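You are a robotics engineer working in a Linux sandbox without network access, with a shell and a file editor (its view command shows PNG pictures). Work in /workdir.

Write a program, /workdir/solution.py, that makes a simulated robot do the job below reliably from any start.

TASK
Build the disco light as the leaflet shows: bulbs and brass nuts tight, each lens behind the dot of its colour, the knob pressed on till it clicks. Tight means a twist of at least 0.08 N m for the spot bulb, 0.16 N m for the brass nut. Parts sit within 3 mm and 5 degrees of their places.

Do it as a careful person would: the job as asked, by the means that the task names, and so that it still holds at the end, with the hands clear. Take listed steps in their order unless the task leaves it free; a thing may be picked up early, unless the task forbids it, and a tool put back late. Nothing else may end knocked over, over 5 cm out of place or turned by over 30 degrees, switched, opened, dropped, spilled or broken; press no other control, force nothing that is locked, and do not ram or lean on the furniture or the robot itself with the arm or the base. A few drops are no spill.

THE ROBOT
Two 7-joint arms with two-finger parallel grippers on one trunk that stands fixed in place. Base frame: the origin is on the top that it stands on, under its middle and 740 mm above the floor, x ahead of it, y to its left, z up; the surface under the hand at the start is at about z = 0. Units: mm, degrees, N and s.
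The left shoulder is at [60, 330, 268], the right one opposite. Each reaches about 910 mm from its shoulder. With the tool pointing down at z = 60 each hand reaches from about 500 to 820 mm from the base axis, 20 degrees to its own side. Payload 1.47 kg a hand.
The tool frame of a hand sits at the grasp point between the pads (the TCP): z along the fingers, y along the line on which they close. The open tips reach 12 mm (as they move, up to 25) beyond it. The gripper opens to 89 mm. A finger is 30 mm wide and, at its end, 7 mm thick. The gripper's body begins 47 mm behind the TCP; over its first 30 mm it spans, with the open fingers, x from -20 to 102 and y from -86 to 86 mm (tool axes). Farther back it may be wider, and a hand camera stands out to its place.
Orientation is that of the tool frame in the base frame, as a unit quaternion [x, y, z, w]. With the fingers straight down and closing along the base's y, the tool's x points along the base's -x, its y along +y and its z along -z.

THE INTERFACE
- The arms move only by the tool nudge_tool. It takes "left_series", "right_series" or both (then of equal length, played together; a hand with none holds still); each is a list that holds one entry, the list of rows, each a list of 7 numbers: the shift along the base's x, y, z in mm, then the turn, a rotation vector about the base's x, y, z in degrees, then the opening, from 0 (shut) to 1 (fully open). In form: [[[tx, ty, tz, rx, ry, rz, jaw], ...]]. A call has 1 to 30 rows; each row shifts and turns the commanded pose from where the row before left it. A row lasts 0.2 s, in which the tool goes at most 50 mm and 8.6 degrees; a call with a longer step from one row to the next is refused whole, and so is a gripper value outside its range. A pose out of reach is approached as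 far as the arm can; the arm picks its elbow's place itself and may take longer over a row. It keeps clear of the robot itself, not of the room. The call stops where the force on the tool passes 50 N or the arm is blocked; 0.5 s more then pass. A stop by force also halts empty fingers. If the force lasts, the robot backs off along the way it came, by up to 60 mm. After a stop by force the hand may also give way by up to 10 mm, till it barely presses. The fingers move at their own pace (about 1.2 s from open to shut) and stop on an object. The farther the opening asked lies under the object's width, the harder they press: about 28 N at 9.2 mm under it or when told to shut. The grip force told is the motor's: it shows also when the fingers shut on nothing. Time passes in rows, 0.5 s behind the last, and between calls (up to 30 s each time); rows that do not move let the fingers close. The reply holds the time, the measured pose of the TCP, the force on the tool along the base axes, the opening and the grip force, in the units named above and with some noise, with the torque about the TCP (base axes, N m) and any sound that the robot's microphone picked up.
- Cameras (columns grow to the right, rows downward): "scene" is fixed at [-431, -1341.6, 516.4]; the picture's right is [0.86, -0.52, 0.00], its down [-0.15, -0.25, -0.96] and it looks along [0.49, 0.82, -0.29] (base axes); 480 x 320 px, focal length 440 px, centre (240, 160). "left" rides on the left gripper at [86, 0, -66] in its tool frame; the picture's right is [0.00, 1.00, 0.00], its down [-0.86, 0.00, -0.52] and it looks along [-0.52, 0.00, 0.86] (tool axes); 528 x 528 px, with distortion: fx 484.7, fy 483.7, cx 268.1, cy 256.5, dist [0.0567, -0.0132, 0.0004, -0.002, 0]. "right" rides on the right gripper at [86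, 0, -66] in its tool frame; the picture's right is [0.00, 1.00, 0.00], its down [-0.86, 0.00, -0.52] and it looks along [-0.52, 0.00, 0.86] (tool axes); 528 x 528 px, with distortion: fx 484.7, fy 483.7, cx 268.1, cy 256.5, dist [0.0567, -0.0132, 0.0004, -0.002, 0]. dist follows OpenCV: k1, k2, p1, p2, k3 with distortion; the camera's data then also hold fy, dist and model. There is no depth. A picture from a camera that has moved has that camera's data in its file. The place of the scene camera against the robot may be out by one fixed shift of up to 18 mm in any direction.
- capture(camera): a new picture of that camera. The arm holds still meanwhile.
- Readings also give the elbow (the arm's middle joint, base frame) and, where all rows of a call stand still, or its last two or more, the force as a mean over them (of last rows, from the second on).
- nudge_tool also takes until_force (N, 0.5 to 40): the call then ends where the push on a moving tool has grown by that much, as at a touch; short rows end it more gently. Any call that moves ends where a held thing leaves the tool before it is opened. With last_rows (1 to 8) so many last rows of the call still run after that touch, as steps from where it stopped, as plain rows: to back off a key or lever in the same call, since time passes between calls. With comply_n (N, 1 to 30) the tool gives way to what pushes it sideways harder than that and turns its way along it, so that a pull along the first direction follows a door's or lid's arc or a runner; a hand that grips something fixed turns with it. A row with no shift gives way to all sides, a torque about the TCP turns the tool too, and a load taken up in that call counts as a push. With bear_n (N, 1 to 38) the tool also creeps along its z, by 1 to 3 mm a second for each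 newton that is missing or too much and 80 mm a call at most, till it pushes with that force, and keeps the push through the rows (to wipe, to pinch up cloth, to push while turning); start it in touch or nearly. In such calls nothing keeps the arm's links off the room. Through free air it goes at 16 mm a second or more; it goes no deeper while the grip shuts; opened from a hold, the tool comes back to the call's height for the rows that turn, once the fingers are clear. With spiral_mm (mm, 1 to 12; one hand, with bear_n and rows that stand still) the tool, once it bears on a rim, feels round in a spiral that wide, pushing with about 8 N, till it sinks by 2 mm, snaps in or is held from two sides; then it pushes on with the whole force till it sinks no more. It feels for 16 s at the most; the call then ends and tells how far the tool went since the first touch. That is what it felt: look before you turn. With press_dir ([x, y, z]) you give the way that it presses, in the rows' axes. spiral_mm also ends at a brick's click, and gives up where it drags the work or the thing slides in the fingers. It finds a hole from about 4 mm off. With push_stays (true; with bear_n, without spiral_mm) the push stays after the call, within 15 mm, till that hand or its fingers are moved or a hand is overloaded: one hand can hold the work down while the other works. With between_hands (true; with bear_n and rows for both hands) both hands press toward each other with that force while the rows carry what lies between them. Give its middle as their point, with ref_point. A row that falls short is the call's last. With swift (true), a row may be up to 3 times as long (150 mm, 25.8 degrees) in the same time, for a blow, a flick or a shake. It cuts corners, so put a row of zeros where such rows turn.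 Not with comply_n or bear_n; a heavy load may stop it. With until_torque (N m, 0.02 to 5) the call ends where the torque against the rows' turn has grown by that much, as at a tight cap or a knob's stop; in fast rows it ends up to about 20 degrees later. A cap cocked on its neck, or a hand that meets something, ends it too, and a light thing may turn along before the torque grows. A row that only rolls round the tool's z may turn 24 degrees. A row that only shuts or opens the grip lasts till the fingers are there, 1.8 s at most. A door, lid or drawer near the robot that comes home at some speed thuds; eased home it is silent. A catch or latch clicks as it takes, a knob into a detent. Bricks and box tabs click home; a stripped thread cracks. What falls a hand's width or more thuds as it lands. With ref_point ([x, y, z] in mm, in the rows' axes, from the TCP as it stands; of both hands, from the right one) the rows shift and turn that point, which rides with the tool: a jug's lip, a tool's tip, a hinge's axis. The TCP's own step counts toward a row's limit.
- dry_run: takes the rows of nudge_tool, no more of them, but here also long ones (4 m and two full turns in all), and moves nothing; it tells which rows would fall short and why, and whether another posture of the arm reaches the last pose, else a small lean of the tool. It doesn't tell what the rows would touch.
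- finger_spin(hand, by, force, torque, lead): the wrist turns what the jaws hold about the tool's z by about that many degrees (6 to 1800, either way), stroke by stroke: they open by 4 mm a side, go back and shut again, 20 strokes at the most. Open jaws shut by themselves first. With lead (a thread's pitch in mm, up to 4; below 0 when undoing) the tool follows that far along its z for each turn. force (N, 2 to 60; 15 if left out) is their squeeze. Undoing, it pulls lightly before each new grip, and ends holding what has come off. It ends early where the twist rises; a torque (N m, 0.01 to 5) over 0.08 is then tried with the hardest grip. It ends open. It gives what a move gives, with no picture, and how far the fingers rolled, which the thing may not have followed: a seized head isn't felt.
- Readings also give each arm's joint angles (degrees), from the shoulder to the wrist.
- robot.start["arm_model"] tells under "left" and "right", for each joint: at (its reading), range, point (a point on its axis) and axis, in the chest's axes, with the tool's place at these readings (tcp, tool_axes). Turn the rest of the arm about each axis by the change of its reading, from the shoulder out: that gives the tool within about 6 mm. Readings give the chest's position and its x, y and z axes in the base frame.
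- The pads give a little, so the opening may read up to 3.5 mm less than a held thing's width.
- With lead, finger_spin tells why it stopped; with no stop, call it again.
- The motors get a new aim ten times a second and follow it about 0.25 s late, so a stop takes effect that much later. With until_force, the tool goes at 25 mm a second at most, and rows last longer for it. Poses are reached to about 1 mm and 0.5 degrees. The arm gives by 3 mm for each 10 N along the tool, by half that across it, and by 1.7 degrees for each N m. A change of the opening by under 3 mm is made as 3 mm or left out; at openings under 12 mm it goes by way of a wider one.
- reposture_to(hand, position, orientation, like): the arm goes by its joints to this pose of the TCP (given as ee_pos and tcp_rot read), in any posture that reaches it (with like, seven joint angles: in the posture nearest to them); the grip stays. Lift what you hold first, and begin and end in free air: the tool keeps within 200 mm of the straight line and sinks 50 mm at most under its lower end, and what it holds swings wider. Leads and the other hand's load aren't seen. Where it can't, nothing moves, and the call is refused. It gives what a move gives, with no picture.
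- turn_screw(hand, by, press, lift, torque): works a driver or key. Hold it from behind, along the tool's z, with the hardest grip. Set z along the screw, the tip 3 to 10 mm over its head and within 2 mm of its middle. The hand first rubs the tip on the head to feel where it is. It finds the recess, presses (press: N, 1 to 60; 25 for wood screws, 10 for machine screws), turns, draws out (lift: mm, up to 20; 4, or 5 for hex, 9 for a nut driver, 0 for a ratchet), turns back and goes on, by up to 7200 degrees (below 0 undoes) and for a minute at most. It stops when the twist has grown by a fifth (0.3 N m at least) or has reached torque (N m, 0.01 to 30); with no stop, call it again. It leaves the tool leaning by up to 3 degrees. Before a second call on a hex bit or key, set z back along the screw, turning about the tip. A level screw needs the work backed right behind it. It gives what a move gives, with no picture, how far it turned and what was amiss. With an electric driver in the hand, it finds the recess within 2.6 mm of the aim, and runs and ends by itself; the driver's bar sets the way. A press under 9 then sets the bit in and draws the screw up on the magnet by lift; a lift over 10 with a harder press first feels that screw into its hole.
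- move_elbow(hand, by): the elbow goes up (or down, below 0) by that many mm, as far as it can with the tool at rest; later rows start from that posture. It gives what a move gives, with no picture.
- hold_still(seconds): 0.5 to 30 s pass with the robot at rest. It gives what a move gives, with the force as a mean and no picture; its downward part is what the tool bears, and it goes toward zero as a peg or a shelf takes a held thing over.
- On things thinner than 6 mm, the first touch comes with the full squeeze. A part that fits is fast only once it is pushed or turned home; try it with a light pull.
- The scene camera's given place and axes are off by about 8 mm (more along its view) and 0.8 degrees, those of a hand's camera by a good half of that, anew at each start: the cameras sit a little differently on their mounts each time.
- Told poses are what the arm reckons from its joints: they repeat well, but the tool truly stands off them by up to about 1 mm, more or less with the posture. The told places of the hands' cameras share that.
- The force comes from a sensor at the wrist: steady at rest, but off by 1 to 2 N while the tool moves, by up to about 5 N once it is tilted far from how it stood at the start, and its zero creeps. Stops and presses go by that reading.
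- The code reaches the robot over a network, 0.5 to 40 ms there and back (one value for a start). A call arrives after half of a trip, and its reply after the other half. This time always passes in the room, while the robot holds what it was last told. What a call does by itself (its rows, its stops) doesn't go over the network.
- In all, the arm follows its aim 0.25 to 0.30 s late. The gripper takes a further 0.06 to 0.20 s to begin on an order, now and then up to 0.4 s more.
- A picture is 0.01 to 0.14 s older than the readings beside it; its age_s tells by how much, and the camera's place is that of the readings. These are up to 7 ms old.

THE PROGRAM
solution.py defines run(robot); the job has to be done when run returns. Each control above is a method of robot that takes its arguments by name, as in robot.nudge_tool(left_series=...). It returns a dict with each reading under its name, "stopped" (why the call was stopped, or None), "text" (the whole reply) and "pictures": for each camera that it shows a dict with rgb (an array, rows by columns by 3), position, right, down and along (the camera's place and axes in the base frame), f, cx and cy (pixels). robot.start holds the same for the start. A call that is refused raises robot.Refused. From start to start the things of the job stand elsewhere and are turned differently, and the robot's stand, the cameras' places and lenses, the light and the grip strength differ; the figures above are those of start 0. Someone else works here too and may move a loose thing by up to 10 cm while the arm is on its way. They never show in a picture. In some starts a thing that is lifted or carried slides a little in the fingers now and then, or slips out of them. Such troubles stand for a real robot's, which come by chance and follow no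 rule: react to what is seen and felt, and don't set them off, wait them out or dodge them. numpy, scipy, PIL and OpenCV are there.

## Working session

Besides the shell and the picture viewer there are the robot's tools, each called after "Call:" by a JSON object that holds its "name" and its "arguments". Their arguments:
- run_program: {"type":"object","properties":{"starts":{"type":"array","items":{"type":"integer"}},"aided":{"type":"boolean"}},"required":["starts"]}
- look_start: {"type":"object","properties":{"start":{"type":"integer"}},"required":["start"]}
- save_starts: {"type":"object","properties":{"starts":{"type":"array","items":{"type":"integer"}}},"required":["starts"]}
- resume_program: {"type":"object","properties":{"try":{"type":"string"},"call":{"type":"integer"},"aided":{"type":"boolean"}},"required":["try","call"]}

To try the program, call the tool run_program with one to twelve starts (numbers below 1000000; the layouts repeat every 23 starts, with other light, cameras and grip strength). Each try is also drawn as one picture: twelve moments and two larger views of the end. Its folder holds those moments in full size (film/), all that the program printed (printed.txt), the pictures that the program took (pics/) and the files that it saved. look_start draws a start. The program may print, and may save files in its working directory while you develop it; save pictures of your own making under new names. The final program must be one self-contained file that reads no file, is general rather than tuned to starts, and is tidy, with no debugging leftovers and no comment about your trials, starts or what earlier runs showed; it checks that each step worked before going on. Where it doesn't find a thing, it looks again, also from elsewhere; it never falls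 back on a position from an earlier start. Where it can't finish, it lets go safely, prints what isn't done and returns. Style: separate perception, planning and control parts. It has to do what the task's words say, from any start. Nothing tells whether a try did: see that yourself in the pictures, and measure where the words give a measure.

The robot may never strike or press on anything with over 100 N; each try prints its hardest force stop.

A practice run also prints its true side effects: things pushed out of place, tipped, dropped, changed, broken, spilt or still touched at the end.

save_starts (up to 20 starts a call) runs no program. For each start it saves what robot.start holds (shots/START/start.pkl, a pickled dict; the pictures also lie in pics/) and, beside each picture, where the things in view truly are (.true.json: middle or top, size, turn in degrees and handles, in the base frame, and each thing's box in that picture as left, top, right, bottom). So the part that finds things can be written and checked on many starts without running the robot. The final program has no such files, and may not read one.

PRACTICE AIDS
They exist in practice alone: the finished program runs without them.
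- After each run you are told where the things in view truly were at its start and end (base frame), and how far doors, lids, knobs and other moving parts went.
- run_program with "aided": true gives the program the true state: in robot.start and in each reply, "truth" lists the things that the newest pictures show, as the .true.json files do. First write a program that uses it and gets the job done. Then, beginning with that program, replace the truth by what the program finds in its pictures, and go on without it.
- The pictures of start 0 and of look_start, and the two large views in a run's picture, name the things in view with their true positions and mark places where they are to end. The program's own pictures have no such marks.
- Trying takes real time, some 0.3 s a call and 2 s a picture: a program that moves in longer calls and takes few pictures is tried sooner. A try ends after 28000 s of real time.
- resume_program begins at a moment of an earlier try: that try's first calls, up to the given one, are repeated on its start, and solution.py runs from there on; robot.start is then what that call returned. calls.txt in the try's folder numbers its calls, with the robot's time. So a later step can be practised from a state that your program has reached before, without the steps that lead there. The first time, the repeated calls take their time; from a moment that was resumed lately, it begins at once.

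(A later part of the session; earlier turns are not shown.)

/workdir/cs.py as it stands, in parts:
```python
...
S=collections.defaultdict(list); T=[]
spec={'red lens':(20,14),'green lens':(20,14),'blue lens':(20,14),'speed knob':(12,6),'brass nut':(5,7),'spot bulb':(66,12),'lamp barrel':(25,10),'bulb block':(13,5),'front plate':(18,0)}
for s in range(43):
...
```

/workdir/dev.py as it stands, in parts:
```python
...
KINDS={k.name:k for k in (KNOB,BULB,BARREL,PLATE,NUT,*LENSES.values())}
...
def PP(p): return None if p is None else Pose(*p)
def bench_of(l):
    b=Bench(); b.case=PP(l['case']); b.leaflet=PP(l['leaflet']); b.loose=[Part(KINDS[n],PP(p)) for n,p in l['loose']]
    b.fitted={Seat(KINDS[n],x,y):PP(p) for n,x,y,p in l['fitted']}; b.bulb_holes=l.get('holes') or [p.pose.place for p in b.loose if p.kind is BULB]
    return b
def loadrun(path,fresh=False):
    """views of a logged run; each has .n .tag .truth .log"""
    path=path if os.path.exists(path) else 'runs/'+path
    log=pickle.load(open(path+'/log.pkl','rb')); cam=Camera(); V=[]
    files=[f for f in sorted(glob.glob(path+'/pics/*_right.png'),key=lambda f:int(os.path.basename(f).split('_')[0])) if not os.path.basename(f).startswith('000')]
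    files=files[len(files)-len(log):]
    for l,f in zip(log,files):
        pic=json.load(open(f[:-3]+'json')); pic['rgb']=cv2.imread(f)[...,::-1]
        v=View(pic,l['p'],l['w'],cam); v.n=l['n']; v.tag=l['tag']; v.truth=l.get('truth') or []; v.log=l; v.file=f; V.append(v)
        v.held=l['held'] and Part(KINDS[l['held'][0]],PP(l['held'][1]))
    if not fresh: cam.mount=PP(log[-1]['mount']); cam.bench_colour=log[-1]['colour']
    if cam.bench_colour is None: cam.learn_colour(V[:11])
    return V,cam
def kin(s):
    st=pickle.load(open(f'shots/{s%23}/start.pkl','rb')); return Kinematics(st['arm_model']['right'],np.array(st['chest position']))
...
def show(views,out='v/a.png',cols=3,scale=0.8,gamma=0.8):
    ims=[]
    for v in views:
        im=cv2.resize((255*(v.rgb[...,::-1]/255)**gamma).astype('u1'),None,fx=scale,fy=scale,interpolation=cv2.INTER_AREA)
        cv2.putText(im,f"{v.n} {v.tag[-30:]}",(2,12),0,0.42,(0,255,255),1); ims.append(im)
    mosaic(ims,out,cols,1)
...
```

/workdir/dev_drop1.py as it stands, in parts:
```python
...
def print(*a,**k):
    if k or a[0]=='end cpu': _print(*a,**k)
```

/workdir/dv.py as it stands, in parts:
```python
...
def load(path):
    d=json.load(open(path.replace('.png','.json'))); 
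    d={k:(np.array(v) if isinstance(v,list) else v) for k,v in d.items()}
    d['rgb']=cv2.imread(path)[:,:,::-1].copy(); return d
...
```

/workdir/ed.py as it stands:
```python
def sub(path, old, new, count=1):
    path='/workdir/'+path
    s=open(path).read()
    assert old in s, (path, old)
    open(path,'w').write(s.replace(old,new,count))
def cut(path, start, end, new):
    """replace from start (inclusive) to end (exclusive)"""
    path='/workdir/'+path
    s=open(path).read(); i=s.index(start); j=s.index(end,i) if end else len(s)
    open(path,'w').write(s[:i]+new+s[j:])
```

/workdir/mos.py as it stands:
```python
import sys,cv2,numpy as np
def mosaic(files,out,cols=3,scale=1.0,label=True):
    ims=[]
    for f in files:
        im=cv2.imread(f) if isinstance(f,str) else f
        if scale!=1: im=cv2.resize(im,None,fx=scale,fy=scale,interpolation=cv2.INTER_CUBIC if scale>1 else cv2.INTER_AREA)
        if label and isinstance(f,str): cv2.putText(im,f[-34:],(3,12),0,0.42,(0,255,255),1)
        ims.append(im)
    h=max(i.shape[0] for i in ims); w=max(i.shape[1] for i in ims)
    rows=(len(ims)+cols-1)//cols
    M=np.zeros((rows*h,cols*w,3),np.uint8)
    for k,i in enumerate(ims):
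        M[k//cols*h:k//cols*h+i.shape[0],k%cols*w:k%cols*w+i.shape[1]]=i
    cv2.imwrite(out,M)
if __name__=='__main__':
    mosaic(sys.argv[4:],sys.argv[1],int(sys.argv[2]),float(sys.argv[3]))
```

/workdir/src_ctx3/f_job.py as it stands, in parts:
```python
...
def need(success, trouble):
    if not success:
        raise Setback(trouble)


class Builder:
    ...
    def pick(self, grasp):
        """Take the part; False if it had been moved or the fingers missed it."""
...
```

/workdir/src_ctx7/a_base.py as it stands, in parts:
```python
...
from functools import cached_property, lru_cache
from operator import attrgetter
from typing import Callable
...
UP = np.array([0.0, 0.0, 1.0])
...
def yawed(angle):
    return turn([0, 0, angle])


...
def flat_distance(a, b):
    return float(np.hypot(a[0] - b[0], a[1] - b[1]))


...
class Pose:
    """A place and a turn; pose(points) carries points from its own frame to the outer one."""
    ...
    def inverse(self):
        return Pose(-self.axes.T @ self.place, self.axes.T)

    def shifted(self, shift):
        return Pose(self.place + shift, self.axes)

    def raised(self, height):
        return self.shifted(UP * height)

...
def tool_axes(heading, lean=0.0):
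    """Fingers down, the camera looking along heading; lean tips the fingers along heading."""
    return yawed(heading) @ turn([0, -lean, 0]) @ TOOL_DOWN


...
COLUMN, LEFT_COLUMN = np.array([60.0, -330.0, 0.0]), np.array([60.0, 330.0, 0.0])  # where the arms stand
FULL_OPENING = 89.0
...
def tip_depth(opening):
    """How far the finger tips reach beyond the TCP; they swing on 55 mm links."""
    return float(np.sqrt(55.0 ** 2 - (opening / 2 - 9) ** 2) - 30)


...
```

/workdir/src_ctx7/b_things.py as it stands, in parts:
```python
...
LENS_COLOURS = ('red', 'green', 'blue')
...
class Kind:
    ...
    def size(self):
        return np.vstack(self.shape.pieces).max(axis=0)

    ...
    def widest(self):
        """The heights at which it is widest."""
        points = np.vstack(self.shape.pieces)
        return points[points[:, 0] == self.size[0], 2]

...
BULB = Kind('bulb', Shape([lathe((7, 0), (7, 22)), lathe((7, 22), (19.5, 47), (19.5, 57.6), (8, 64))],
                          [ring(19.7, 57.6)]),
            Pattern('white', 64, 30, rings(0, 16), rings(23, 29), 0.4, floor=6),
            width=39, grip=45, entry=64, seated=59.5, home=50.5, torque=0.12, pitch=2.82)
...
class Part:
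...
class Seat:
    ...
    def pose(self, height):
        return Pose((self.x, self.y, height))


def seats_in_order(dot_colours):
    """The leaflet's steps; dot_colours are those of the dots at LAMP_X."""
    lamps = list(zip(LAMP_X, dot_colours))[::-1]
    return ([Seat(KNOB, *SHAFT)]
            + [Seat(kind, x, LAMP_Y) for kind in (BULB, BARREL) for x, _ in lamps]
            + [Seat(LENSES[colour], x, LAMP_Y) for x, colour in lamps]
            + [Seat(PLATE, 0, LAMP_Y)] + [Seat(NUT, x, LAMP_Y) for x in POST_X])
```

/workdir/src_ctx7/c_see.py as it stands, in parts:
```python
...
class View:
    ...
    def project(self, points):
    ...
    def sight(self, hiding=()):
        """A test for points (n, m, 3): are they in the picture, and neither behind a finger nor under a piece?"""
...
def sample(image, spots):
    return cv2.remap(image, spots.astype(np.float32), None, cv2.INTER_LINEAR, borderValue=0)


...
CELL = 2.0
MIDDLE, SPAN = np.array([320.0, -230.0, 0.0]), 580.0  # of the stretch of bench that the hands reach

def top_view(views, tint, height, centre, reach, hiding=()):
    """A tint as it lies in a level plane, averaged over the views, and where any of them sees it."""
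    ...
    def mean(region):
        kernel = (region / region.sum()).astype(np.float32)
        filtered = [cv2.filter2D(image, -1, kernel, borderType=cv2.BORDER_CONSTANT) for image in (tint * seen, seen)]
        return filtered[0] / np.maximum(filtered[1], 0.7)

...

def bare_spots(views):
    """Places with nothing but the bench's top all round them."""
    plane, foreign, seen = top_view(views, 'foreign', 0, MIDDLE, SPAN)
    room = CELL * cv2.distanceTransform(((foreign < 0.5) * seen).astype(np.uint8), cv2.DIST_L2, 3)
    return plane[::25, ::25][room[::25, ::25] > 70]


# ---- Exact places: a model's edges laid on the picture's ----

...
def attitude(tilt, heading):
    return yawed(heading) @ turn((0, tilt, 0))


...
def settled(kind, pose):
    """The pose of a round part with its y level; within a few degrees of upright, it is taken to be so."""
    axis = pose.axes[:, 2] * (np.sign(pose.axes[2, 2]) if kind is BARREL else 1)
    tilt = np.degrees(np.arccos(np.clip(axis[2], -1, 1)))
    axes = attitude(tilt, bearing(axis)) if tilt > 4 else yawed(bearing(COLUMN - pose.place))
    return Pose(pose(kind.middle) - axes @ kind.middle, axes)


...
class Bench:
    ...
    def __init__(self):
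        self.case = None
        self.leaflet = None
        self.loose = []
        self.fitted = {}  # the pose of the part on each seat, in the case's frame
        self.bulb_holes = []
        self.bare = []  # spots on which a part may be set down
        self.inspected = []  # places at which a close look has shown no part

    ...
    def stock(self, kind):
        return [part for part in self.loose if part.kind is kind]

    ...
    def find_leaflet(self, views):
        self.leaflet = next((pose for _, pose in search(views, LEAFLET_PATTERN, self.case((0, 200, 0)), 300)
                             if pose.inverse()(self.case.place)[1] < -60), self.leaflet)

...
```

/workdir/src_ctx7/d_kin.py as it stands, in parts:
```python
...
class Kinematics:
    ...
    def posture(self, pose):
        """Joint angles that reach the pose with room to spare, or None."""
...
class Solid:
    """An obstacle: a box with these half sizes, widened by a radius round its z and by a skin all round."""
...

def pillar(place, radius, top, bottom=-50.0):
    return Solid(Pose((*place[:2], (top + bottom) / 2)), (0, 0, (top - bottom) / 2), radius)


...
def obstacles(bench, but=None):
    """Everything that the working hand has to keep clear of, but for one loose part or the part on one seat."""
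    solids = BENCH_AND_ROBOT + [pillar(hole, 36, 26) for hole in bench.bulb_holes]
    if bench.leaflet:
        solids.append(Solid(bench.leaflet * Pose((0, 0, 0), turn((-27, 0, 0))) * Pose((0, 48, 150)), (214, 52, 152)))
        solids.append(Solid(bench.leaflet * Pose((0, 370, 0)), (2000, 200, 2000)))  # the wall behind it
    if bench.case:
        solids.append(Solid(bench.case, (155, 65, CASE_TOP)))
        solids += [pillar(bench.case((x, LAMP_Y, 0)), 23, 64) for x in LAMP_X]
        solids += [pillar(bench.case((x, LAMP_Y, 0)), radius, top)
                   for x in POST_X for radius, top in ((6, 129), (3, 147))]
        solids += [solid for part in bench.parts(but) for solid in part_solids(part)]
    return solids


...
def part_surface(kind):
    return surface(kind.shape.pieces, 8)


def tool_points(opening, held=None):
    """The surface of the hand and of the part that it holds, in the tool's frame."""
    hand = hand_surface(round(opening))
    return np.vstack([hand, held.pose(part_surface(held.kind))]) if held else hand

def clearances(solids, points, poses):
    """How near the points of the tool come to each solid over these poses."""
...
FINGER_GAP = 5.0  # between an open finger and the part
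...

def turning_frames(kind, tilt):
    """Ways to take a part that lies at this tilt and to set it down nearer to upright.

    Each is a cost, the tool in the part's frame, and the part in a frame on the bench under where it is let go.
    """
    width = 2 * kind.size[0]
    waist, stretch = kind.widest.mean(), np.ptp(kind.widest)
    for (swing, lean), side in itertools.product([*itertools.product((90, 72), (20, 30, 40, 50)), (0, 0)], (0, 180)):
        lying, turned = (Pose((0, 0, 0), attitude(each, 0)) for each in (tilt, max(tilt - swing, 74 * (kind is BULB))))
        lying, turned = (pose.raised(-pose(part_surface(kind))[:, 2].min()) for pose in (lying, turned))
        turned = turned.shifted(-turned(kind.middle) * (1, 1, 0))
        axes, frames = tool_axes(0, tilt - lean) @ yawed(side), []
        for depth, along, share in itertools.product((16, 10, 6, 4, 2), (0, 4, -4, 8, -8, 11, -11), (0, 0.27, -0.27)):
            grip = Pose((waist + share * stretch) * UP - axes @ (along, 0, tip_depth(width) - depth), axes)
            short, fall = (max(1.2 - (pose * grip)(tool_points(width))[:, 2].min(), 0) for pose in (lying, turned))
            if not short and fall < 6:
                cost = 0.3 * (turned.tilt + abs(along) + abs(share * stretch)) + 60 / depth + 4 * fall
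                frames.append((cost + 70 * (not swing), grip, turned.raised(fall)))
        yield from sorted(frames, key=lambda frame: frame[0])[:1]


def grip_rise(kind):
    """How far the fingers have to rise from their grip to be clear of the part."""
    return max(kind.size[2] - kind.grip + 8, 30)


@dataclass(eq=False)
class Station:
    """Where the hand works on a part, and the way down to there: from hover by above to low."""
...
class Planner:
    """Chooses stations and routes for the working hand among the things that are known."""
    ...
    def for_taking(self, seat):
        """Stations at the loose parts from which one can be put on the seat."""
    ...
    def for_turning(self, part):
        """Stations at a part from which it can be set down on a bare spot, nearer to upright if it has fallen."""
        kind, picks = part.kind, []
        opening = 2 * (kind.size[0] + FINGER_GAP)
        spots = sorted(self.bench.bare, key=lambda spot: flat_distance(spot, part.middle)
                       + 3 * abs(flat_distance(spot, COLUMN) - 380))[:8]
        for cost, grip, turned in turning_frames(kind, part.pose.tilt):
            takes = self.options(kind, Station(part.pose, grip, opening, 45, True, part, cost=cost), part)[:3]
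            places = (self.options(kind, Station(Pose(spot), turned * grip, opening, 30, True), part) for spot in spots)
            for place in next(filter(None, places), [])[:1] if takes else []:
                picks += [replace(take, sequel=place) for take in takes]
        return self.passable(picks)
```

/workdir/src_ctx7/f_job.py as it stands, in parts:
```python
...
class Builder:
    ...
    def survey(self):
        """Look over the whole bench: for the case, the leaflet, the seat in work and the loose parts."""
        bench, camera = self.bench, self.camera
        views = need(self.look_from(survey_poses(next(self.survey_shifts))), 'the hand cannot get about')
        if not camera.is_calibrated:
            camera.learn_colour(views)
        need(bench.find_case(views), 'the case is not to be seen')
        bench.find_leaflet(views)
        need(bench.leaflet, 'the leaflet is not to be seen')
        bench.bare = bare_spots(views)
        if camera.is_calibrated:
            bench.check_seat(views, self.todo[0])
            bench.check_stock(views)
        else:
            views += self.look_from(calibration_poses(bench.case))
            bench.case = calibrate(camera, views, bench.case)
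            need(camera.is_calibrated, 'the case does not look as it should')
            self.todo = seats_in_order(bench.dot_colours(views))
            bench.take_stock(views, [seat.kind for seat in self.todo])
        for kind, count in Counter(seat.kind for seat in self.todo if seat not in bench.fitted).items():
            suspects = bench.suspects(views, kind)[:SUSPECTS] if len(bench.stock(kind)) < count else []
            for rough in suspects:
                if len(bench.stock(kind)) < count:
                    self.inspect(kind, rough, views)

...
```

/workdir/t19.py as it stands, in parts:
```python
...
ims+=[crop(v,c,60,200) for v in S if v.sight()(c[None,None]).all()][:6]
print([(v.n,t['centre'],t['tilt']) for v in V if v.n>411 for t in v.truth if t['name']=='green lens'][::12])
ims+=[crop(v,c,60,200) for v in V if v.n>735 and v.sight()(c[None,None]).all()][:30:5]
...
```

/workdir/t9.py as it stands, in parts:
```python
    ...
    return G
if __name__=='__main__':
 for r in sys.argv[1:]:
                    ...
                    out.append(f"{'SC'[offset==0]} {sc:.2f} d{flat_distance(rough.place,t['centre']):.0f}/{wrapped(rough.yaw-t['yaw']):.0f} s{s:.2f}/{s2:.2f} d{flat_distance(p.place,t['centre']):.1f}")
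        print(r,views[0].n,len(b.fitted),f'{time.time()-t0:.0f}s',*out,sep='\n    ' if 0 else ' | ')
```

```bash
cd /workdir; cat > t21.py <<'E'
exec(open('dev.py').read())
def why(P,station,solids):
    low=station.low
    if low.axes[2,2]>-0.4: return 'flat'
    if abs(low.axes[2,1])>0.35: return 'askew'
    for n,p in (('low',low),('above',station.above),('hover',station.hover)):
        if P.kinematics.posture(p) is None: return 'reach-'+n
    room=clearances(solids,tool_points(station.opening),[low,station.above,station.hover])
    if room.min()<1: i=room.argmin(); return f'hit{i}@{np.round(solids[i].pose.place).astype(int).tolist()}:{room[i]:.0f}'
    return 'ok'
if __name__=='__main__':
  for r,s,name in (('033_start107',107,'knob'),('033_start109',109,'barrel')):
    V,cam=loadrun(r); b=bench_of(V[-1].log); b.bare=bare_spots(V[-11:]); P=Planner(b,kin(s))
    part=b.stock(KINDS[name])[0]; kind=part.kind; S=obstacles(b,part); op=2*(kind.size[0]+FINGER_GAP)
    print(r,part.middle,'axis',part.pose.axes[:,2],'bare',len(b.bare),'leaflet',b.leaflet.place,b.leaflet.inverse()(part.middle))
    for cost,grip,turned in turning_frames(kind,part.pose.tilt):
        st=Station(part.pose,grip,op,45,True,part); z=st.low.axes[:,2]
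        print(f'  cost {cost:.0f} dir {z} tilt->{turned.tilt:.0f}',[why(P,replace(st,spin=sp),S) for sp in (0,15,345)])
    print(len(list(P.for_turning(part))))
E
OMP_NUM_THREADS=1 python3 t21.py; grep -h "finge" runs/033_start102/spy.txt | tail -9 | sed 's/p=.*{/{/' | cut -c1-170
```

```text
033_start107 [  45.21 -458.45   10.28] axis [ 0.9   0.44 -0.04] bare 55 leaflet [ 490.83 -240.89    0.  ] [ 120.15 -481.12   10.28]
  cost 42 dir [-0.31 -0.15 -0.94] tilt->3 ['reach-low', 'reach-low', 'reach-low']
  cost 56 dir [-0.45 -0.22 -0.87] tilt->3 ['reach-low', 'reach-low', 'reach-low']
  cost 43 dir [-0.69 -0.33 -0.64] tilt->3 ['reach-low', 'hit4@[77, -330, 64]:-6', 'reach-low']
  cost 55 dir [-0.31 -0.15 -0.94] tilt->21 ['reach-low', 'reach-low', 'reach-low']
  cost 37 dir [-0.31 -0.15 -0.94] tilt->21 ['reach-low', 'reach-low', 'reach-low']
  cost 39 dir [-0.45 -0.22 -0.87] tilt->21 ['reach-low', 'reach-low', 'reach-low']
  cost 39 dir [-0.45 -0.22 -0.87] tilt->21 ['reach-low', 'reach-low', 'reach-low']
  cost 30 dir [-0.58 -0.28 -0.77] tilt->21 ['reach-low', 'hit0@[0, 0, -100]:-3', 'reach-low']
  cost 30 dir [-0.58 -0.28 -0.77] tilt->21 ['reach-low', 'hit0@[0, 0, -100]:-3', 'reach-low']
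  cost 24 dir [-0.69 -0.33 -0.64] tilt->21 ['reach-low', 'hit4@[77, -330, 64]:-4', 'reach-low']
  cost 45 dir [-0.69 -0.33 -0.64] tilt->21 ['reach-low', 'hit17@[273, -245, 0]:-5', 'reach-low']
  cost 108 dir [ 0. -0. -1.] tilt->93 ['reach-low', 'reach-low', 'reach-low']
  cost 108 dir [ 0. -0. -1.] tilt->93 ['reach-low', 'reach-low', 'reach-low']
0
033_start109 [ 512.75 -482.79   24.8 ] axis [0.98 0.2  0.  ] bare 78 leaflet [484.02 -99.5    0.  ] [355.66 145.77  24.8 ]
  cost 21 dir [-0.33 -0.07 -0.94] tilt->0 ['hit16@[836, -214, 0]:-168', 'hit16@[836, -214, 0]:-199', 'reach-low']
  cost 4 dir [-0.33 -0.07 -0.94] tilt->0 ['hit16@[836, -214, 0]:-140', 'hit16@[836, -214, 0]:-188', 'hit16@[836, -214, 0]:-118']
  cost 10 dir [-0.49 -0.1  -0.87] tilt->0 ['hit16@[836, -214, 0]:-199', 'reach-hover', 'reach-low']
  cost 4 dir [-0.49 -0.1  -0.87] tilt->0 ['hit16@[836, -214, 0]:-195', 'hit16@[836, -214, 0]:-200', 'hit16@[836, -214, 0]:-151']
  cost 4 dir [-0.63 -0.13 -0.77] tilt->0 ['reach-hover', 'reach-hover', 'reach-low']
  cost 4 dir [-0.63 -0.13 -0.77] tilt->0 ['reach-hover', 'reach-hover', 'hit16@[836, -214, 0]:-200']
  cost 4 dir [-0.75 -0.16 -0.64] tilt->0 ['reach-above', 'reach-above', 'reach-low']
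  cost 6 dir [-0.75 -0.16 -0.64] tilt->0 ['reach-above', 'reach-above', 'reach-hover']
  cost 9 dir [-0.33 -0.07 -0.94] tilt->18 ['hit16@[836, -214, 0]:-138', 'hit16@[836, -214, 0]:-188', 'reach-low']
  cost 9 dir [-0.33 -0.07 -0.94] tilt->18 ['hit16@[836, -214, 0]:-140', 'hit16@[836, -214, 0]:-188', 'hit16@[836, -214, 0]:-118']
  cost 9 dir [-0.49 -0.1  -0.87] tilt->18 ['hit16@[836, -214, 0]:-195', 'hit16@[836, -214, 0]:-199', 'reach-low']
  cost 9 dir [-0.49 -0.1  -0.87] tilt->18 ['hit16@[836, -214, 0]:-195', 'hit16@[836, -214, 0]:-200', 'hit16@[836, -214, 0]:-151']
  cost 9 dir [-0.63 -0.13 -0.77] tilt->18 ['reach-hover', 'reach-hover', 'reach-low']
  cost 9 dir [-0.63 -0.13 -0.77] tilt->18 ['reach-hover', 'reach-hover', 'hit16@[836, -214, 0]:-200']
  cost 9 dir [-0.75 -0.16 -0.64] tilt->18 ['reach-above', 'reach-above', 'reach-low']
  cost 11 dir [-0.75 -0.16 -0.64] tilt->18 ['reach-above', 'reach-above', 'reach-hover']
  cost 101 dir [ 0.  0. -1.] tilt->90 ['hit16@[836, -214, 0]:-35', 'hit16@[836, -214, 0]:-69', 'reach-low']
  cost 101 dir [ 0.  0. -1.] tilt->90 ['hit16@[836, -214, 0]:-80', 'hit16@[836, -214, 0]:-108', 'hit16@[836, -214, 0]:-68']
0
207 t=543.7 finge screw_down>screw {'fingers rolled': 347.0, 'strokes': 4} the twist at the wrist rose to the torque asked for
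420 t=880.8 finge screw_down>screw {'fingers rolled': 720.0, 'strokes': 5} 
429 t=935.9 finge screw_down>screw {'fingers rolled': 720.0, 'strokes': 5} 
438 t=992.1 finge screw_down>screw {'fingers rolled': 720.0, 'strokes': 5} 
447 t=1021.6 finge screw_down>screw {'fingers rolled': 111.0, 'strokes': 3} the twist at the wrist rose to the torque asked for
486 t=1123.1 finge screw_down>screw {'fingers rolled': 720.0, 'strokes': 5} 
495 t=1179.7 finge screw_down>screw {'fingers rolled': 720.0, 'strokes': 5} 
504 t=1249.1 finge screw_down>screw {'fingers rolled': 680.0, 'strokes': 6} it turns too hard, or the strokes slip, at about 0.18 N m
513 t=1278.8 finge screw_down>screw {'fingers rolled': 27.0, 'strokes': 2} the twist at the wrist rose to the torque asked for
```

```bash
cd /workdir && cat > e1.py <<'E'
from ed import *
f='src/d_kin.py'
sub(f,'''        solids.append(Solid(bench.leaflet * Pose((0, 370, 0)), (2000, 200, 2000)))  # the wall behind it
''','''        solids.append(Wall(bench.leaflet, bench.bare))
''')
sub(f,'''def pillar(place''','''class Wall:
    """What stands behind the bench: about square to the leaflet, and beyond all of the bench's top that shows."""

    def __init__(self, leaflet, bare):
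        self.normals = np.array([yawed(skew) @ leaflet.axes[:, 1] for skew in range(-25, 26, 5)]).T
        self.reaches = (bare @ self.normals).max(axis=0) + BARE_ROOM

    def distance(self, points):
        return (self.reaches - points @ self.normals).min(axis=1)


def pillar(place''')
cut(f,'def turning_frames','def grip_rise','''def turning_frames(kind, tilt):
    """Ways to take a part that lies at this tilt and to set it down again: nearer to upright, or else as it is.

    Each is a cost, the opening, the tool in the part's frame, and the part over the spot where it is let go.
    """
    points = np.vstack(kind.shape.pieces)
    ways = [*itertools.product((90, 72), (-20, -30, -40, -50), (0,)),
            *itertools.product((0,), (0, 20, -20, 35, -35, 50, -50), (0, 90))]
    for (swing, lean, heading), side in itertools.product(ways, (0, 180)):
        tilts = tilt, max(tilt - swing, min(tilt, 74) * (kind is BULB))
        lying, turned = (Pose((0, 0, 0), attitude(each, 0)) for each in tilts)
        lying, turned = (pose.raised(-pose(points)[:, 2].min()) for pose in (lying, turned))
        turned = turned.shifted(-turned(kind.middle) * (1, 1, 0))
        axes = lying.axes.T @ tool_axes(heading, lean) @ yawed(side)
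        across = points @ axes[:, 1]
        width, frames = min(np.ptp(across), FULL_OPENING - 2 * FINGER_GAP), []
        for depth, along, share in itertools.product((16, 10, 6, 4, 2), (0, 4, -4, 8, -8, 11, -11), (0, 0.27, -0.27)):
            aside = share * np.ptp(kind.widest)
            spot = (kind.widest.mean() + aside) * UP
            grip = Pose(spot - axes @ (along, spot @ axes[:, 1] - across.min() - width / 2, tip_depth(width) - depth), axes)
            short, fall = (max(1.2 - (pose * grip)(tool_points(width))[:, 2].min(), 0) for pose in (lying, turned))
            if not short and fall < 6:
                cost = 0.3 * (turned.tilt + abs(along) + abs(aside) + heading) + 60 / depth + 4 * fall + 70 * (not swing)
                frames.append((cost, width + 2 * FINGER_GAP, grip, turned.raised(fall)))
        yield from sorted(frames, key=itemgetter(0))[:1]


''')
cut(f,"        opening = 2 * (kind.size[0] + FINGER_GAP)\n","            takes = self.options",'''        spots = sorted(self.bench.bare, key=lambda spot: flat_distance(spot, part.middle)
                       + 3 * abs(flat_distance(spot, COLUMN) - 380))[:8]
        for cost, opening, grip, turned in sorted(turning_frames(kind, part.pose.tilt), key=itemgetter(0)):
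            if any(pick.cost + pick.sequel.cost < cost for pick in picks):
                break
''')
sub('src/a_base.py','from operator import attrgetter','from operator import attrgetter, itemgetter')
f='src/c_see.py'
sub(f,'''MIDDLE, SPAN =''','''BARE_ROOM = 70.0  # round a spot on which a part may be set down
MIDDLE, SPAN =''')
sub(f,'room[::25, ::25] > 70]','room[::25, ::25] > BARE_ROOM]')
f='src/f_job.py'
sub(f,'''        bench.find_leaflet(views)
        need(bench.leaflet, 'the leaflet is not to be seen')
        bench.bare = bare_spots(views)
''','''        bench.bare = bare_spots(views)
        bench.find_leaflet(views)
        need(bench.leaflet, 'the leaflet is not to be seen')
''')
E
python3 e1.py; cat > t18.py <<'E'
exec(open('dev.py').read())
runs={}
for r in sorted(glob.glob('runs/0[23][0-9]_start*')):
    if os.path.exists(r+'/log.pkl') and int(r[5:8])>=27 and int(r[5:8])!=28: runs[int(r.split('start')[1])%23]=r
print(sorted(runs))
ims=[]; BARE={}
for k in sorted(runs):
    V,cam=loadrun(runs[k]); L=PP(V[-1].log['leaflet']); bare=bare_spots(V[:11]); W=Wall(L,bare)
    BARE[k]=(bare,bench_of([v for v in V if v.log['loose']][0].log))
    y,x=np.meshgrid(np.arange(500,-900,-7.),np.arange(1000,-100,-7.)); P=np.dstack([x,y,0*x])
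    tot=np.zeros((*x.shape,3),'f4'); cnt=np.zeros(x.shape,'f4')
    for v in V[:11]:
        s=v.sight()(P); tot+=s[...,None]*sample(v.rgb,v.project(P)); cnt+=s
    im=(255*(tot/np.maximum(cnt,1)[...,None]/255)**0.6).astype('u1')[...,::-1].copy(); im[cnt==0]=(60,0,60)
    im[np.abs(W.distance(P.reshape(-1,3)).reshape(x.shape))<4]=(0,255,255)
    cv2.putText(im,f'{k}',(2,150),0,0.45,(255,255,255),1); ims.append(im)
mosaic(ims,'v/a.png',6,1)
pickle.dump({k:(bare,[r for r in [runs[k]]][0]) for k,(bare,b) in BARE.items()},open('v/bare.pkl','wb'))
E
OMP_NUM_THREADS=1 python3 t18.py
```

```text
[0, 1, 2, 3, 4, 5, 6, 7, 8, 9, 10, 11, 12, 13, 14, 15, 16, 17, 18, 19, 20, 21, 22]
```

View /workdir/v/a.png

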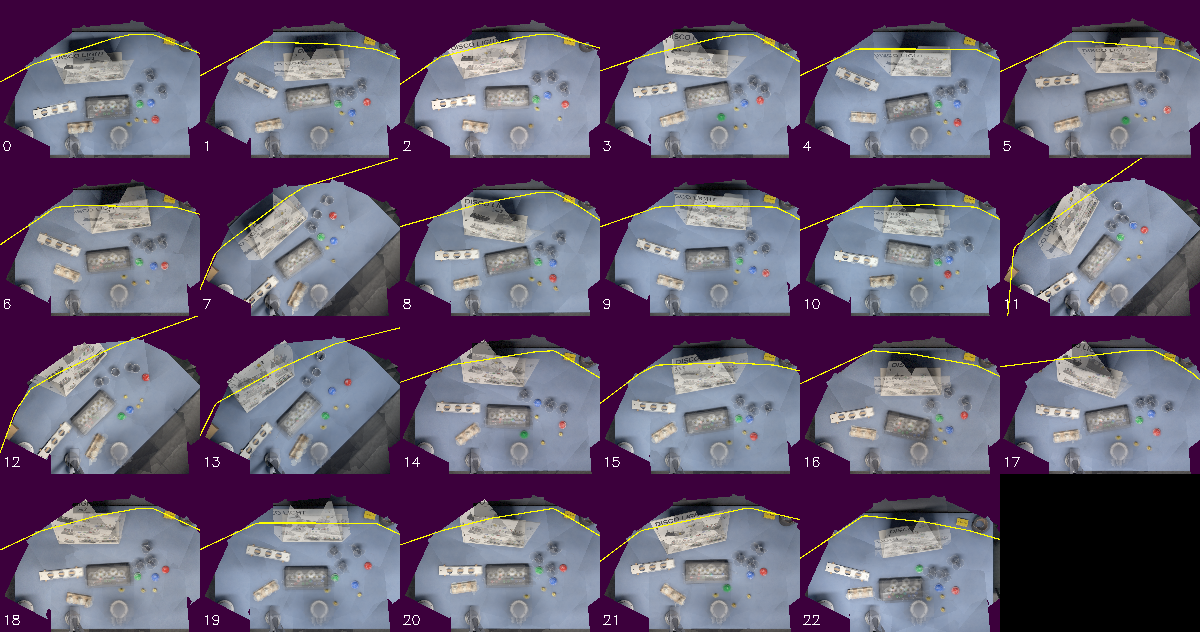

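```bash
cd /workdir && cat > e1.py <<'E'
from ed import *
f='src/c_see.py'
sub(f,'''BARE_ROOM = 70.0  # round a spot on which a part may be set down
''','')
cut(f,'def bare_spots','# ---- Exact places','''def bare_spots(views, room):
    """Places with nothing but the bench's top for that far all round them."""
    plane, foreign, seen = top_view(views, 'foreign', 0, MIDDLE, SPAN)
    rooms = CELL * cv2.distanceTransform(((foreign < 0.5) * seen).astype(np.uint8), cv2.DIST_L2, 3)
    step = int(0.7 * room / CELL)
    return plane[::step, ::step][rooms[::step, ::step] > room]


''')
sub(f,'''        self.bare = []  # spots on which a part may be set down
''','''        self.top = []  # spots all over the bench's top
        self.bare = []  # those on which a part may be set down
''')
f='src/d_kin.py'
sub(f,'Wall(bench.leaflet, bench.bare)','Wall(bench.leaflet, bench.top)')
sub(f,'''    def __init__(self, leaflet, bare):''','''    def __init__(self, leaflet, top):''')
sub(f,'(bare @ self.normals).max(axis=0) + BARE_ROOM','(top @ self.normals).max(axis=0)')
sub('src/f_job.py','bench.bare = bare_spots(views)','bench.top, bench.bare = bare_spots(views, 15), bare_spots(views, 70)')
s=open('t18.py').read().replace("bare=bare_spots(V[:11]); W=Wall(L,bare)","bare=(bare_spots(V[:11],15),bare_spots(V[:11],70)); W=Wall(L,bare[0])").replace("pickle.dump({k:(bare,[r for r in [runs[k]]][0]) for k,(bare,b) in BARE.items()}","pickle.dump(BARE").replace("bench_of([v for v in V if v.log['loose']][0].log))","[v for v in V if v.log['loose']][0].log)")
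open('t18.py','w').write(s)
E
python3 e1.py; OMP_NUM_THREADS=1 python3 t18.py; cat > t22.py <<'E'
# Monte Carlo: can a fallen part be dealt with?
exec(open('t21.py').read().split("if __name__")[0])
BARE=pickle.load(open('v/bare.pkl','rb')); rng=np.random.default_rng(int(sys.argv[1])); N=int(sys.argv[2])
CASES={'knob':(90,180,0),'nut':(90,180,0),'barrel':(90,0),'green lens':(113,180,0),'bulb':(74,180),'red lens':(113,180)}
names=sys.argv[3].split(',') if len(sys.argv)>3 else list(CASES)
for n in range(N):
    k=int(rng.integers(23)); (top,bare),log=BARE[k]; b=bench_of(log); b.top,b.bare=top,bare; name=names[n%len(names)]; kind=KINDS[name]
    seats=seats_in_order(LENS_COLOURS); seat=[s for s in seats if s.kind is kind][-1]
    for s in seats[:seats.index(seat)]: b.loose.remove(b.stock(s.kind)[rng.integers(len(b.stock(s.kind)))]); b.fitted[s]=s.pose(s.kind.home)
    part=b.stock(kind)[0]; b.loose.remove(part); tilt=rng.choice(CASES[name],p=np.array([3,1,1])[:len(CASES[name])]/sum([3,1,1][:len(CASES[name])])); pts=np.vstack(kind.shape.pieces)
    S=[s for s in obstacles(b)[1:] if not getattr(s,'skin',0) in (67,64)]
    while True:
        ax=attitude(tilt,rng.uniform(0,360)); c=part.pose.place+np.r_[rng.normal(0,55,2),0]
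        pose=Pose(c-ax@kind.middle,ax); pose=pose.raised(-pose(pts)[:,2].min())
        if clearances(S,part_surface(kind),[pose]).min()>0: break
    part=Part(kind,settled(kind,pose)); b.loose.append(part); P=Planner(b,kin(k)); t0=time.time()
    g=next(P.for_taking(seat),None); how='take'
    if not g: g=next(P.for_turning(part),None); how='turn'
    if g and how=='turn': how+=f' ->{(g.sequel.low*g.grip.inverse()).tilt:.0f} w{g.opening-10:.0f}'
    print(k,name,tilt,f'r {flat_distance(part.middle,COLUMN):.0f} room {clearances(S,part_surface(kind),[pose]).min():.0f}',f'{how} {g.cost:.0f}+{g.sequel.cost:.0f}' if g else 'NONE',f'{time.time()-t0:.0f}s',flush=True)
E
export OMP_NUM_THREADS=1; (timeout 400 python3 t22.py 1 60 > v/t22a.txt 2>&1 &); timeout 400 python3 t22.py 2 60 > v/t22b.txt 2>&1; cat v/t22a.txt v/t22b.txt | wc -l;  cat v/t22a.txt v/t22b.txt | grep -E "NONE|Error|line| [0-9]{2}s" 
```

```text
[0, 1, 2, 3, 4, 5, 6, 7, 8, 9, 10, 11, 12, 13, 14, 15, 16, 17, 18, 19, 20, 21, 22]
120
12 bulb 74 r 89 room 3 NONE 5s
8 bulb 74 r 367 room 1 NONE 5s
15 bulb 74 r 449 room 22 take 22+8 11s
14 green lens 113 r 147 room 12 NONE 4s
8 bulb 74 r 278 room 1 NONE 5s
7 bulb 74 r 261 room 19 turn ->74 w39 142+25 13s
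19 knob 90 r 112 room 36 NONE 4s
17 knob 90 r 85 room 9 NONE 3s
22 bulb 180 r 518 room 18 turn ->108 w39 53+15 10s
3 green lens 113 r 104 room 13 NONE 4s
13 bulb 74 r 123 room 17 NONE 36s
10 knob 90 r 83 room 9 NONE 4s
21 knob 90 r 115 room 5 NONE 4s
5 green lens 113 r 94 room 3 NONE 4s
8 bulb 74 r 501 room 16 turn ->74 w66 133+36 23s
10 knob 90 r 80 room 3 NONE 4s
```

```bash
cd /workdir && python3 - <<'E'
s=open('t21.py').read()
s=s[:s.index("if __name__")]+'''if __name__=='__main__':
  for r,s,name in (('033_start107',107,'knob'),('033_start109',109,'barrel'),('032_start29',29,'knob')):
    V,cam=loadrun(r); V=[v for v in V if v.log['seat'] and v.log['seat'][0]==name]; b=bench_of(V[-1].log); b.top,b.bare=bare_spots(V[-11:] if s>99 else V[:11],15),bare_spots(V[-11:] if s>99 else V[:11],70); P=Planner(b,kin(s))
    part=b.stock(KINDS[name])[0]
    for g in list(P.for_turning(part))[:3]: print(r,f'{g.cost:.0f}+{g.sequel.cost:.0f} open {g.opening:.0f} dir',g.low.axes[:,2],'tilt',round((g.sequel.low*g.grip.inverse()).tilt),P.kinematics.posture(g.low),g.sequel.base.place)
'''
open('t21.py','w').write(s)
E
OMP_NUM_THREADS=1 python3 t21.py; cat v/t22a.txt v/t22b.txt | awk '{print $2,$3,$4}' | sort | uniq -c | sort -rn | head -0; cat v/t22a.txt v/t22b.txt | grep -E "turn" | awk '{$1=""; print}' | sort | awk 'NR%3==0' | cut -c1-70
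```

```text
033_start107 157+37 open 31 dir [ 0.52  0.25 -0.82] tilt 93 [-121.94  -13.49   -1.77  171.97   20.52   54.35   13.64] [  76. -714.    0.]
033_start107 165+37 open 30 dir [-0.26  0.51 -0.82] tilt 93 [-81.53 -10.87   0.88 167.86 -11.55  57.3   -7.98] [  76. -714.    0.]
033_start107 186+22 open 30 dir [-0.25  0.52 -0.82] tilt 93 [-82.18  -9.34   0.8  167.72 -11.37  55.97  -7.36] [  76. -714.    0.]
033_start109 14+10 open 62 dir [-0.49 -0.1  -0.87] tilt 0 [-11.39  38.78  -1.81  95.51 -11.45  73.64 -18.85] [ 412. -522.    0.]
033_start109 16+9 open 62 dir [-0.33 -0.07 -0.94] tilt 18 [-13.61  31.27  -1.34 107.05  -9.38  60.03 -20.61] [ 412. -522.    0.]
033_start109 26+1 open 62 dir [-0.33 -0.07 -0.94] tilt 18 [-13.61  31.23  -1.34 107.11  -9.38  60.02 159.4 ] [ 412. -522.    0.]
032_start29 82+9 open 31 dir [ 0.77 -0.02 -0.64] tilt 21 [-91.93  -5.26  -1.14 172.26  77.94  51.43  16.73] [ 124. -714.    0.]
032_start29 63+47 open 31 dir [ 0.64 -0.02 -0.77] tilt 21 [-77.32 -12.71  -2.82 174.6   79.3   39.22  28.57] [ 124. -714.    0.]
032_start29 72+40 open 31 dir [ 0.64 -0.02 -0.77] tilt 21 [ -77.3   -12.72   -2.82  174.59   79.29   39.22 -151.4 ] [ 124. -714.    0.]
 barrel 90 r 384 room 8 turn ->18 w52 21+0 4s
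 barrel 90 r 398 room 8 turn ->18 w52 16+0 4s
 barrel 90 r 437 room 102 turn ->18 w52 16+1 6s
 barrel 90 r 475 room 68 turn ->0 w52 10+10 4s
 barrel 90 r 667 room 72 turn ->18 w52 18+1 5s
 bulb 180 r 392 room 6 turn ->108 w39 54+16 9s
 bulb 74 r 261 room 19 turn ->74 w39 142+25 13s
 bulb 74 r 464 room 17 turn ->74 w66 134+4 8s
 green lens 113 r 210 room 22 turn ->113 w52 115+7 4s
 green lens 113 r 251 room 43 turn ->41 w52 27+14 6s
 green lens 113 r 281 room 18 turn ->41 w52 22+12 6s
 green lens 113 r 372 room 123 turn ->41 w52 22+15 6s
 green lens 113 r 437 room 54 turn ->41 w52 22+14 6s
 knob 90 r 100 room 24 turn ->90 w19 184+43 4s
 knob 90 r 141 room 26 turn ->90 w21 215+26 4s
 knob 90 r 200 room 31 turn ->90 w21 148+26 6s
 knob 90 r 228 room 73 turn ->90 w21 121+8 4s
 nut 180 r 116 room 39 turn ->108 w23 103+46 6s
 nut 180 r 264 room 188 turn ->108 w23 84+38 5s
 nut 90 r 109 room 36 turn ->90 w23 134+25 5s
 nut 90 r 262 room 146 turn ->18 w23 66+26 4s
 nut 90 r 329 room 181 turn ->18 w23 108+45 8s
 nut 90 r 427 room 221 turn ->18 w23 50+36 5s
 red lens 113 r 276 room 43 turn ->41 w52 22+14 6s
 red lens 113 r 356 room 113 turn ->41 w52 22+15 6s
 red lens 113 r 442 room 126 turn ->41 w52 22+15 6s
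 red lens 113 r 476 room 99 turn ->41 w52 29+7 6s
 red lens 180 r 223 room 30 turn ->90 w52 41+13 7s
 red lens 180 r 340 room 12 turn ->90 w52 41+13 8s
```

```bash
cd /workdir && sed -n '/^-- knob/,/^51 /p' runs/033_start113/spy.txt | head -14 | cut -c1-210; sed -n '/^8[0-9] /p;/station/p' runs/033_start113/spy.txt | head -11 | tail -9 | cut -c1-190; cat > t23.py <<'E'
exec(open('dev.py').read())
V,cam=loadrun('033_start113'); show([v for v in V if 45<v.n<52]+[v for v in V if 75<v.n<90 and 'fetch' in v.tag][1:3],cols=4,scale=0.6)
E
OMP_NUM_THREADS=1 python3 t23.py
```

```text
-- knob x=37.5 call 42 t=63.7 cpu=45
43 t=95.3 nudge fetch>open_to p=[315.2, -245.5, 214.9] F=[0.1, 0.2, 0.1] w=30.7 g=0.1 q=[18, -41, 0, 154, 0, 67, 120]  
44 t=103.6 repos fetch>go_over>travel>swing>_reposture p=[211.4, -293.9, 141.3] F=[0.5, 0.6, 0.3] w=30.7 g=0.1 q=[13, -36, 0, 162, 0, 79, 0]  
45 dry fetch>go_over>reaches every row is in reach
     station [ 157.67 -306.91    0.  ] lean 25 spin 0 cost 86
46 capture fetch>look
47 t=104.5 nudge fetch>descend>move p=[211.6, -293.7, 141.5] F=[0.2, 0.4, 0.4] w=30.7 g=0.1 q=[13, -36, 0, 162, 0, 79, 0]  
48 t=108.5 nudge fetch>descend>feel p=[175.9, -301.4, 65.6] F=[-0.1, 0.5, 0.3] w=30.7 g=0.0 q=[14, -34, 1, 175, 0, 64, 0]  
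49 capture fetch>look
50 t=110.5 nudge fetch>descend>feel p=[166.5, -304.1, 44.5] F=[-0.5, 0.4, 0.0] w=30.7 g=0.0 q=[13, -31, 1, 178, 0, 58, 0]  stopped in row 7 (right hand): the force on the tool changed by as much as was asked; t
   SETBACK ('the hand met something on its way to the knob',) fetch call 50
51 t=111.3 nudge free_hand>withdraw>move p=[175.8, -302.1, 65.0] F=[0.1, 0.9, 0.3] w=30.7 g=0.0 q=[13, -34, 1, 175, 0, 63, 0]  
-- knob x=37.5 call 82 t=148.7 cpu=75
83 t=172.2 nudge fetch>open_to p=[399.7, -708.5, 400.5] F=[-0.4, 0.3, -0.2] w=31.6 g=0.1 q=[-47, -14, -1, 114, 0, 54, 0]  
81 t=148.7 nudge survey>look_from>travel>move p=[399.5, -708.6, 400.4] F=[-0.4, 0.4, 0.1] w=88.7 g=0.0 q=[-47, -14, -1, 114, 0, 54, 0]  
82 capture survey>look_from>look
83 t=172.2 nudge fetch>open_to p=[399.7, -708.5, 400.5] F=[-0.4, 0.3, -0.2] w=31.6 g=0.1 q=[-47, -14, -1, 114, 0, 54, 0]  
84 t=179.3 repos fetch>go_over>travel>swing>_reposture p=[402.3, -387.2, 250.4] F=[-0.3, 0.4, 0.0] w=31.6 g=0.0 q=[-8, -26, 0, 138, -3, 66, -5]  
85 t=180.9 repos fetch>go_over>travel>swing>_reposture p=[201.2, -265.0, 142.3] F=[0.0, 0.3, 0.5] w=31.6 g=0.1 q=[31, -38, 1, 163, -4, 79, -10]  
86 dry fetch>go_over>reaches every row is in reach
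     station [ 157.5  -306.31    0.04] lean 25 spin 30 cost 139
87 capture fetch>look
88 t=182.6 nudge fetch>descend>move p=[201.0, -263.8, 141.9] F=[-0.3, 0.4, 0.3] w=31.6 g=0.0 q=[31, -37, 2, 163, -4, 79, -10]  
```

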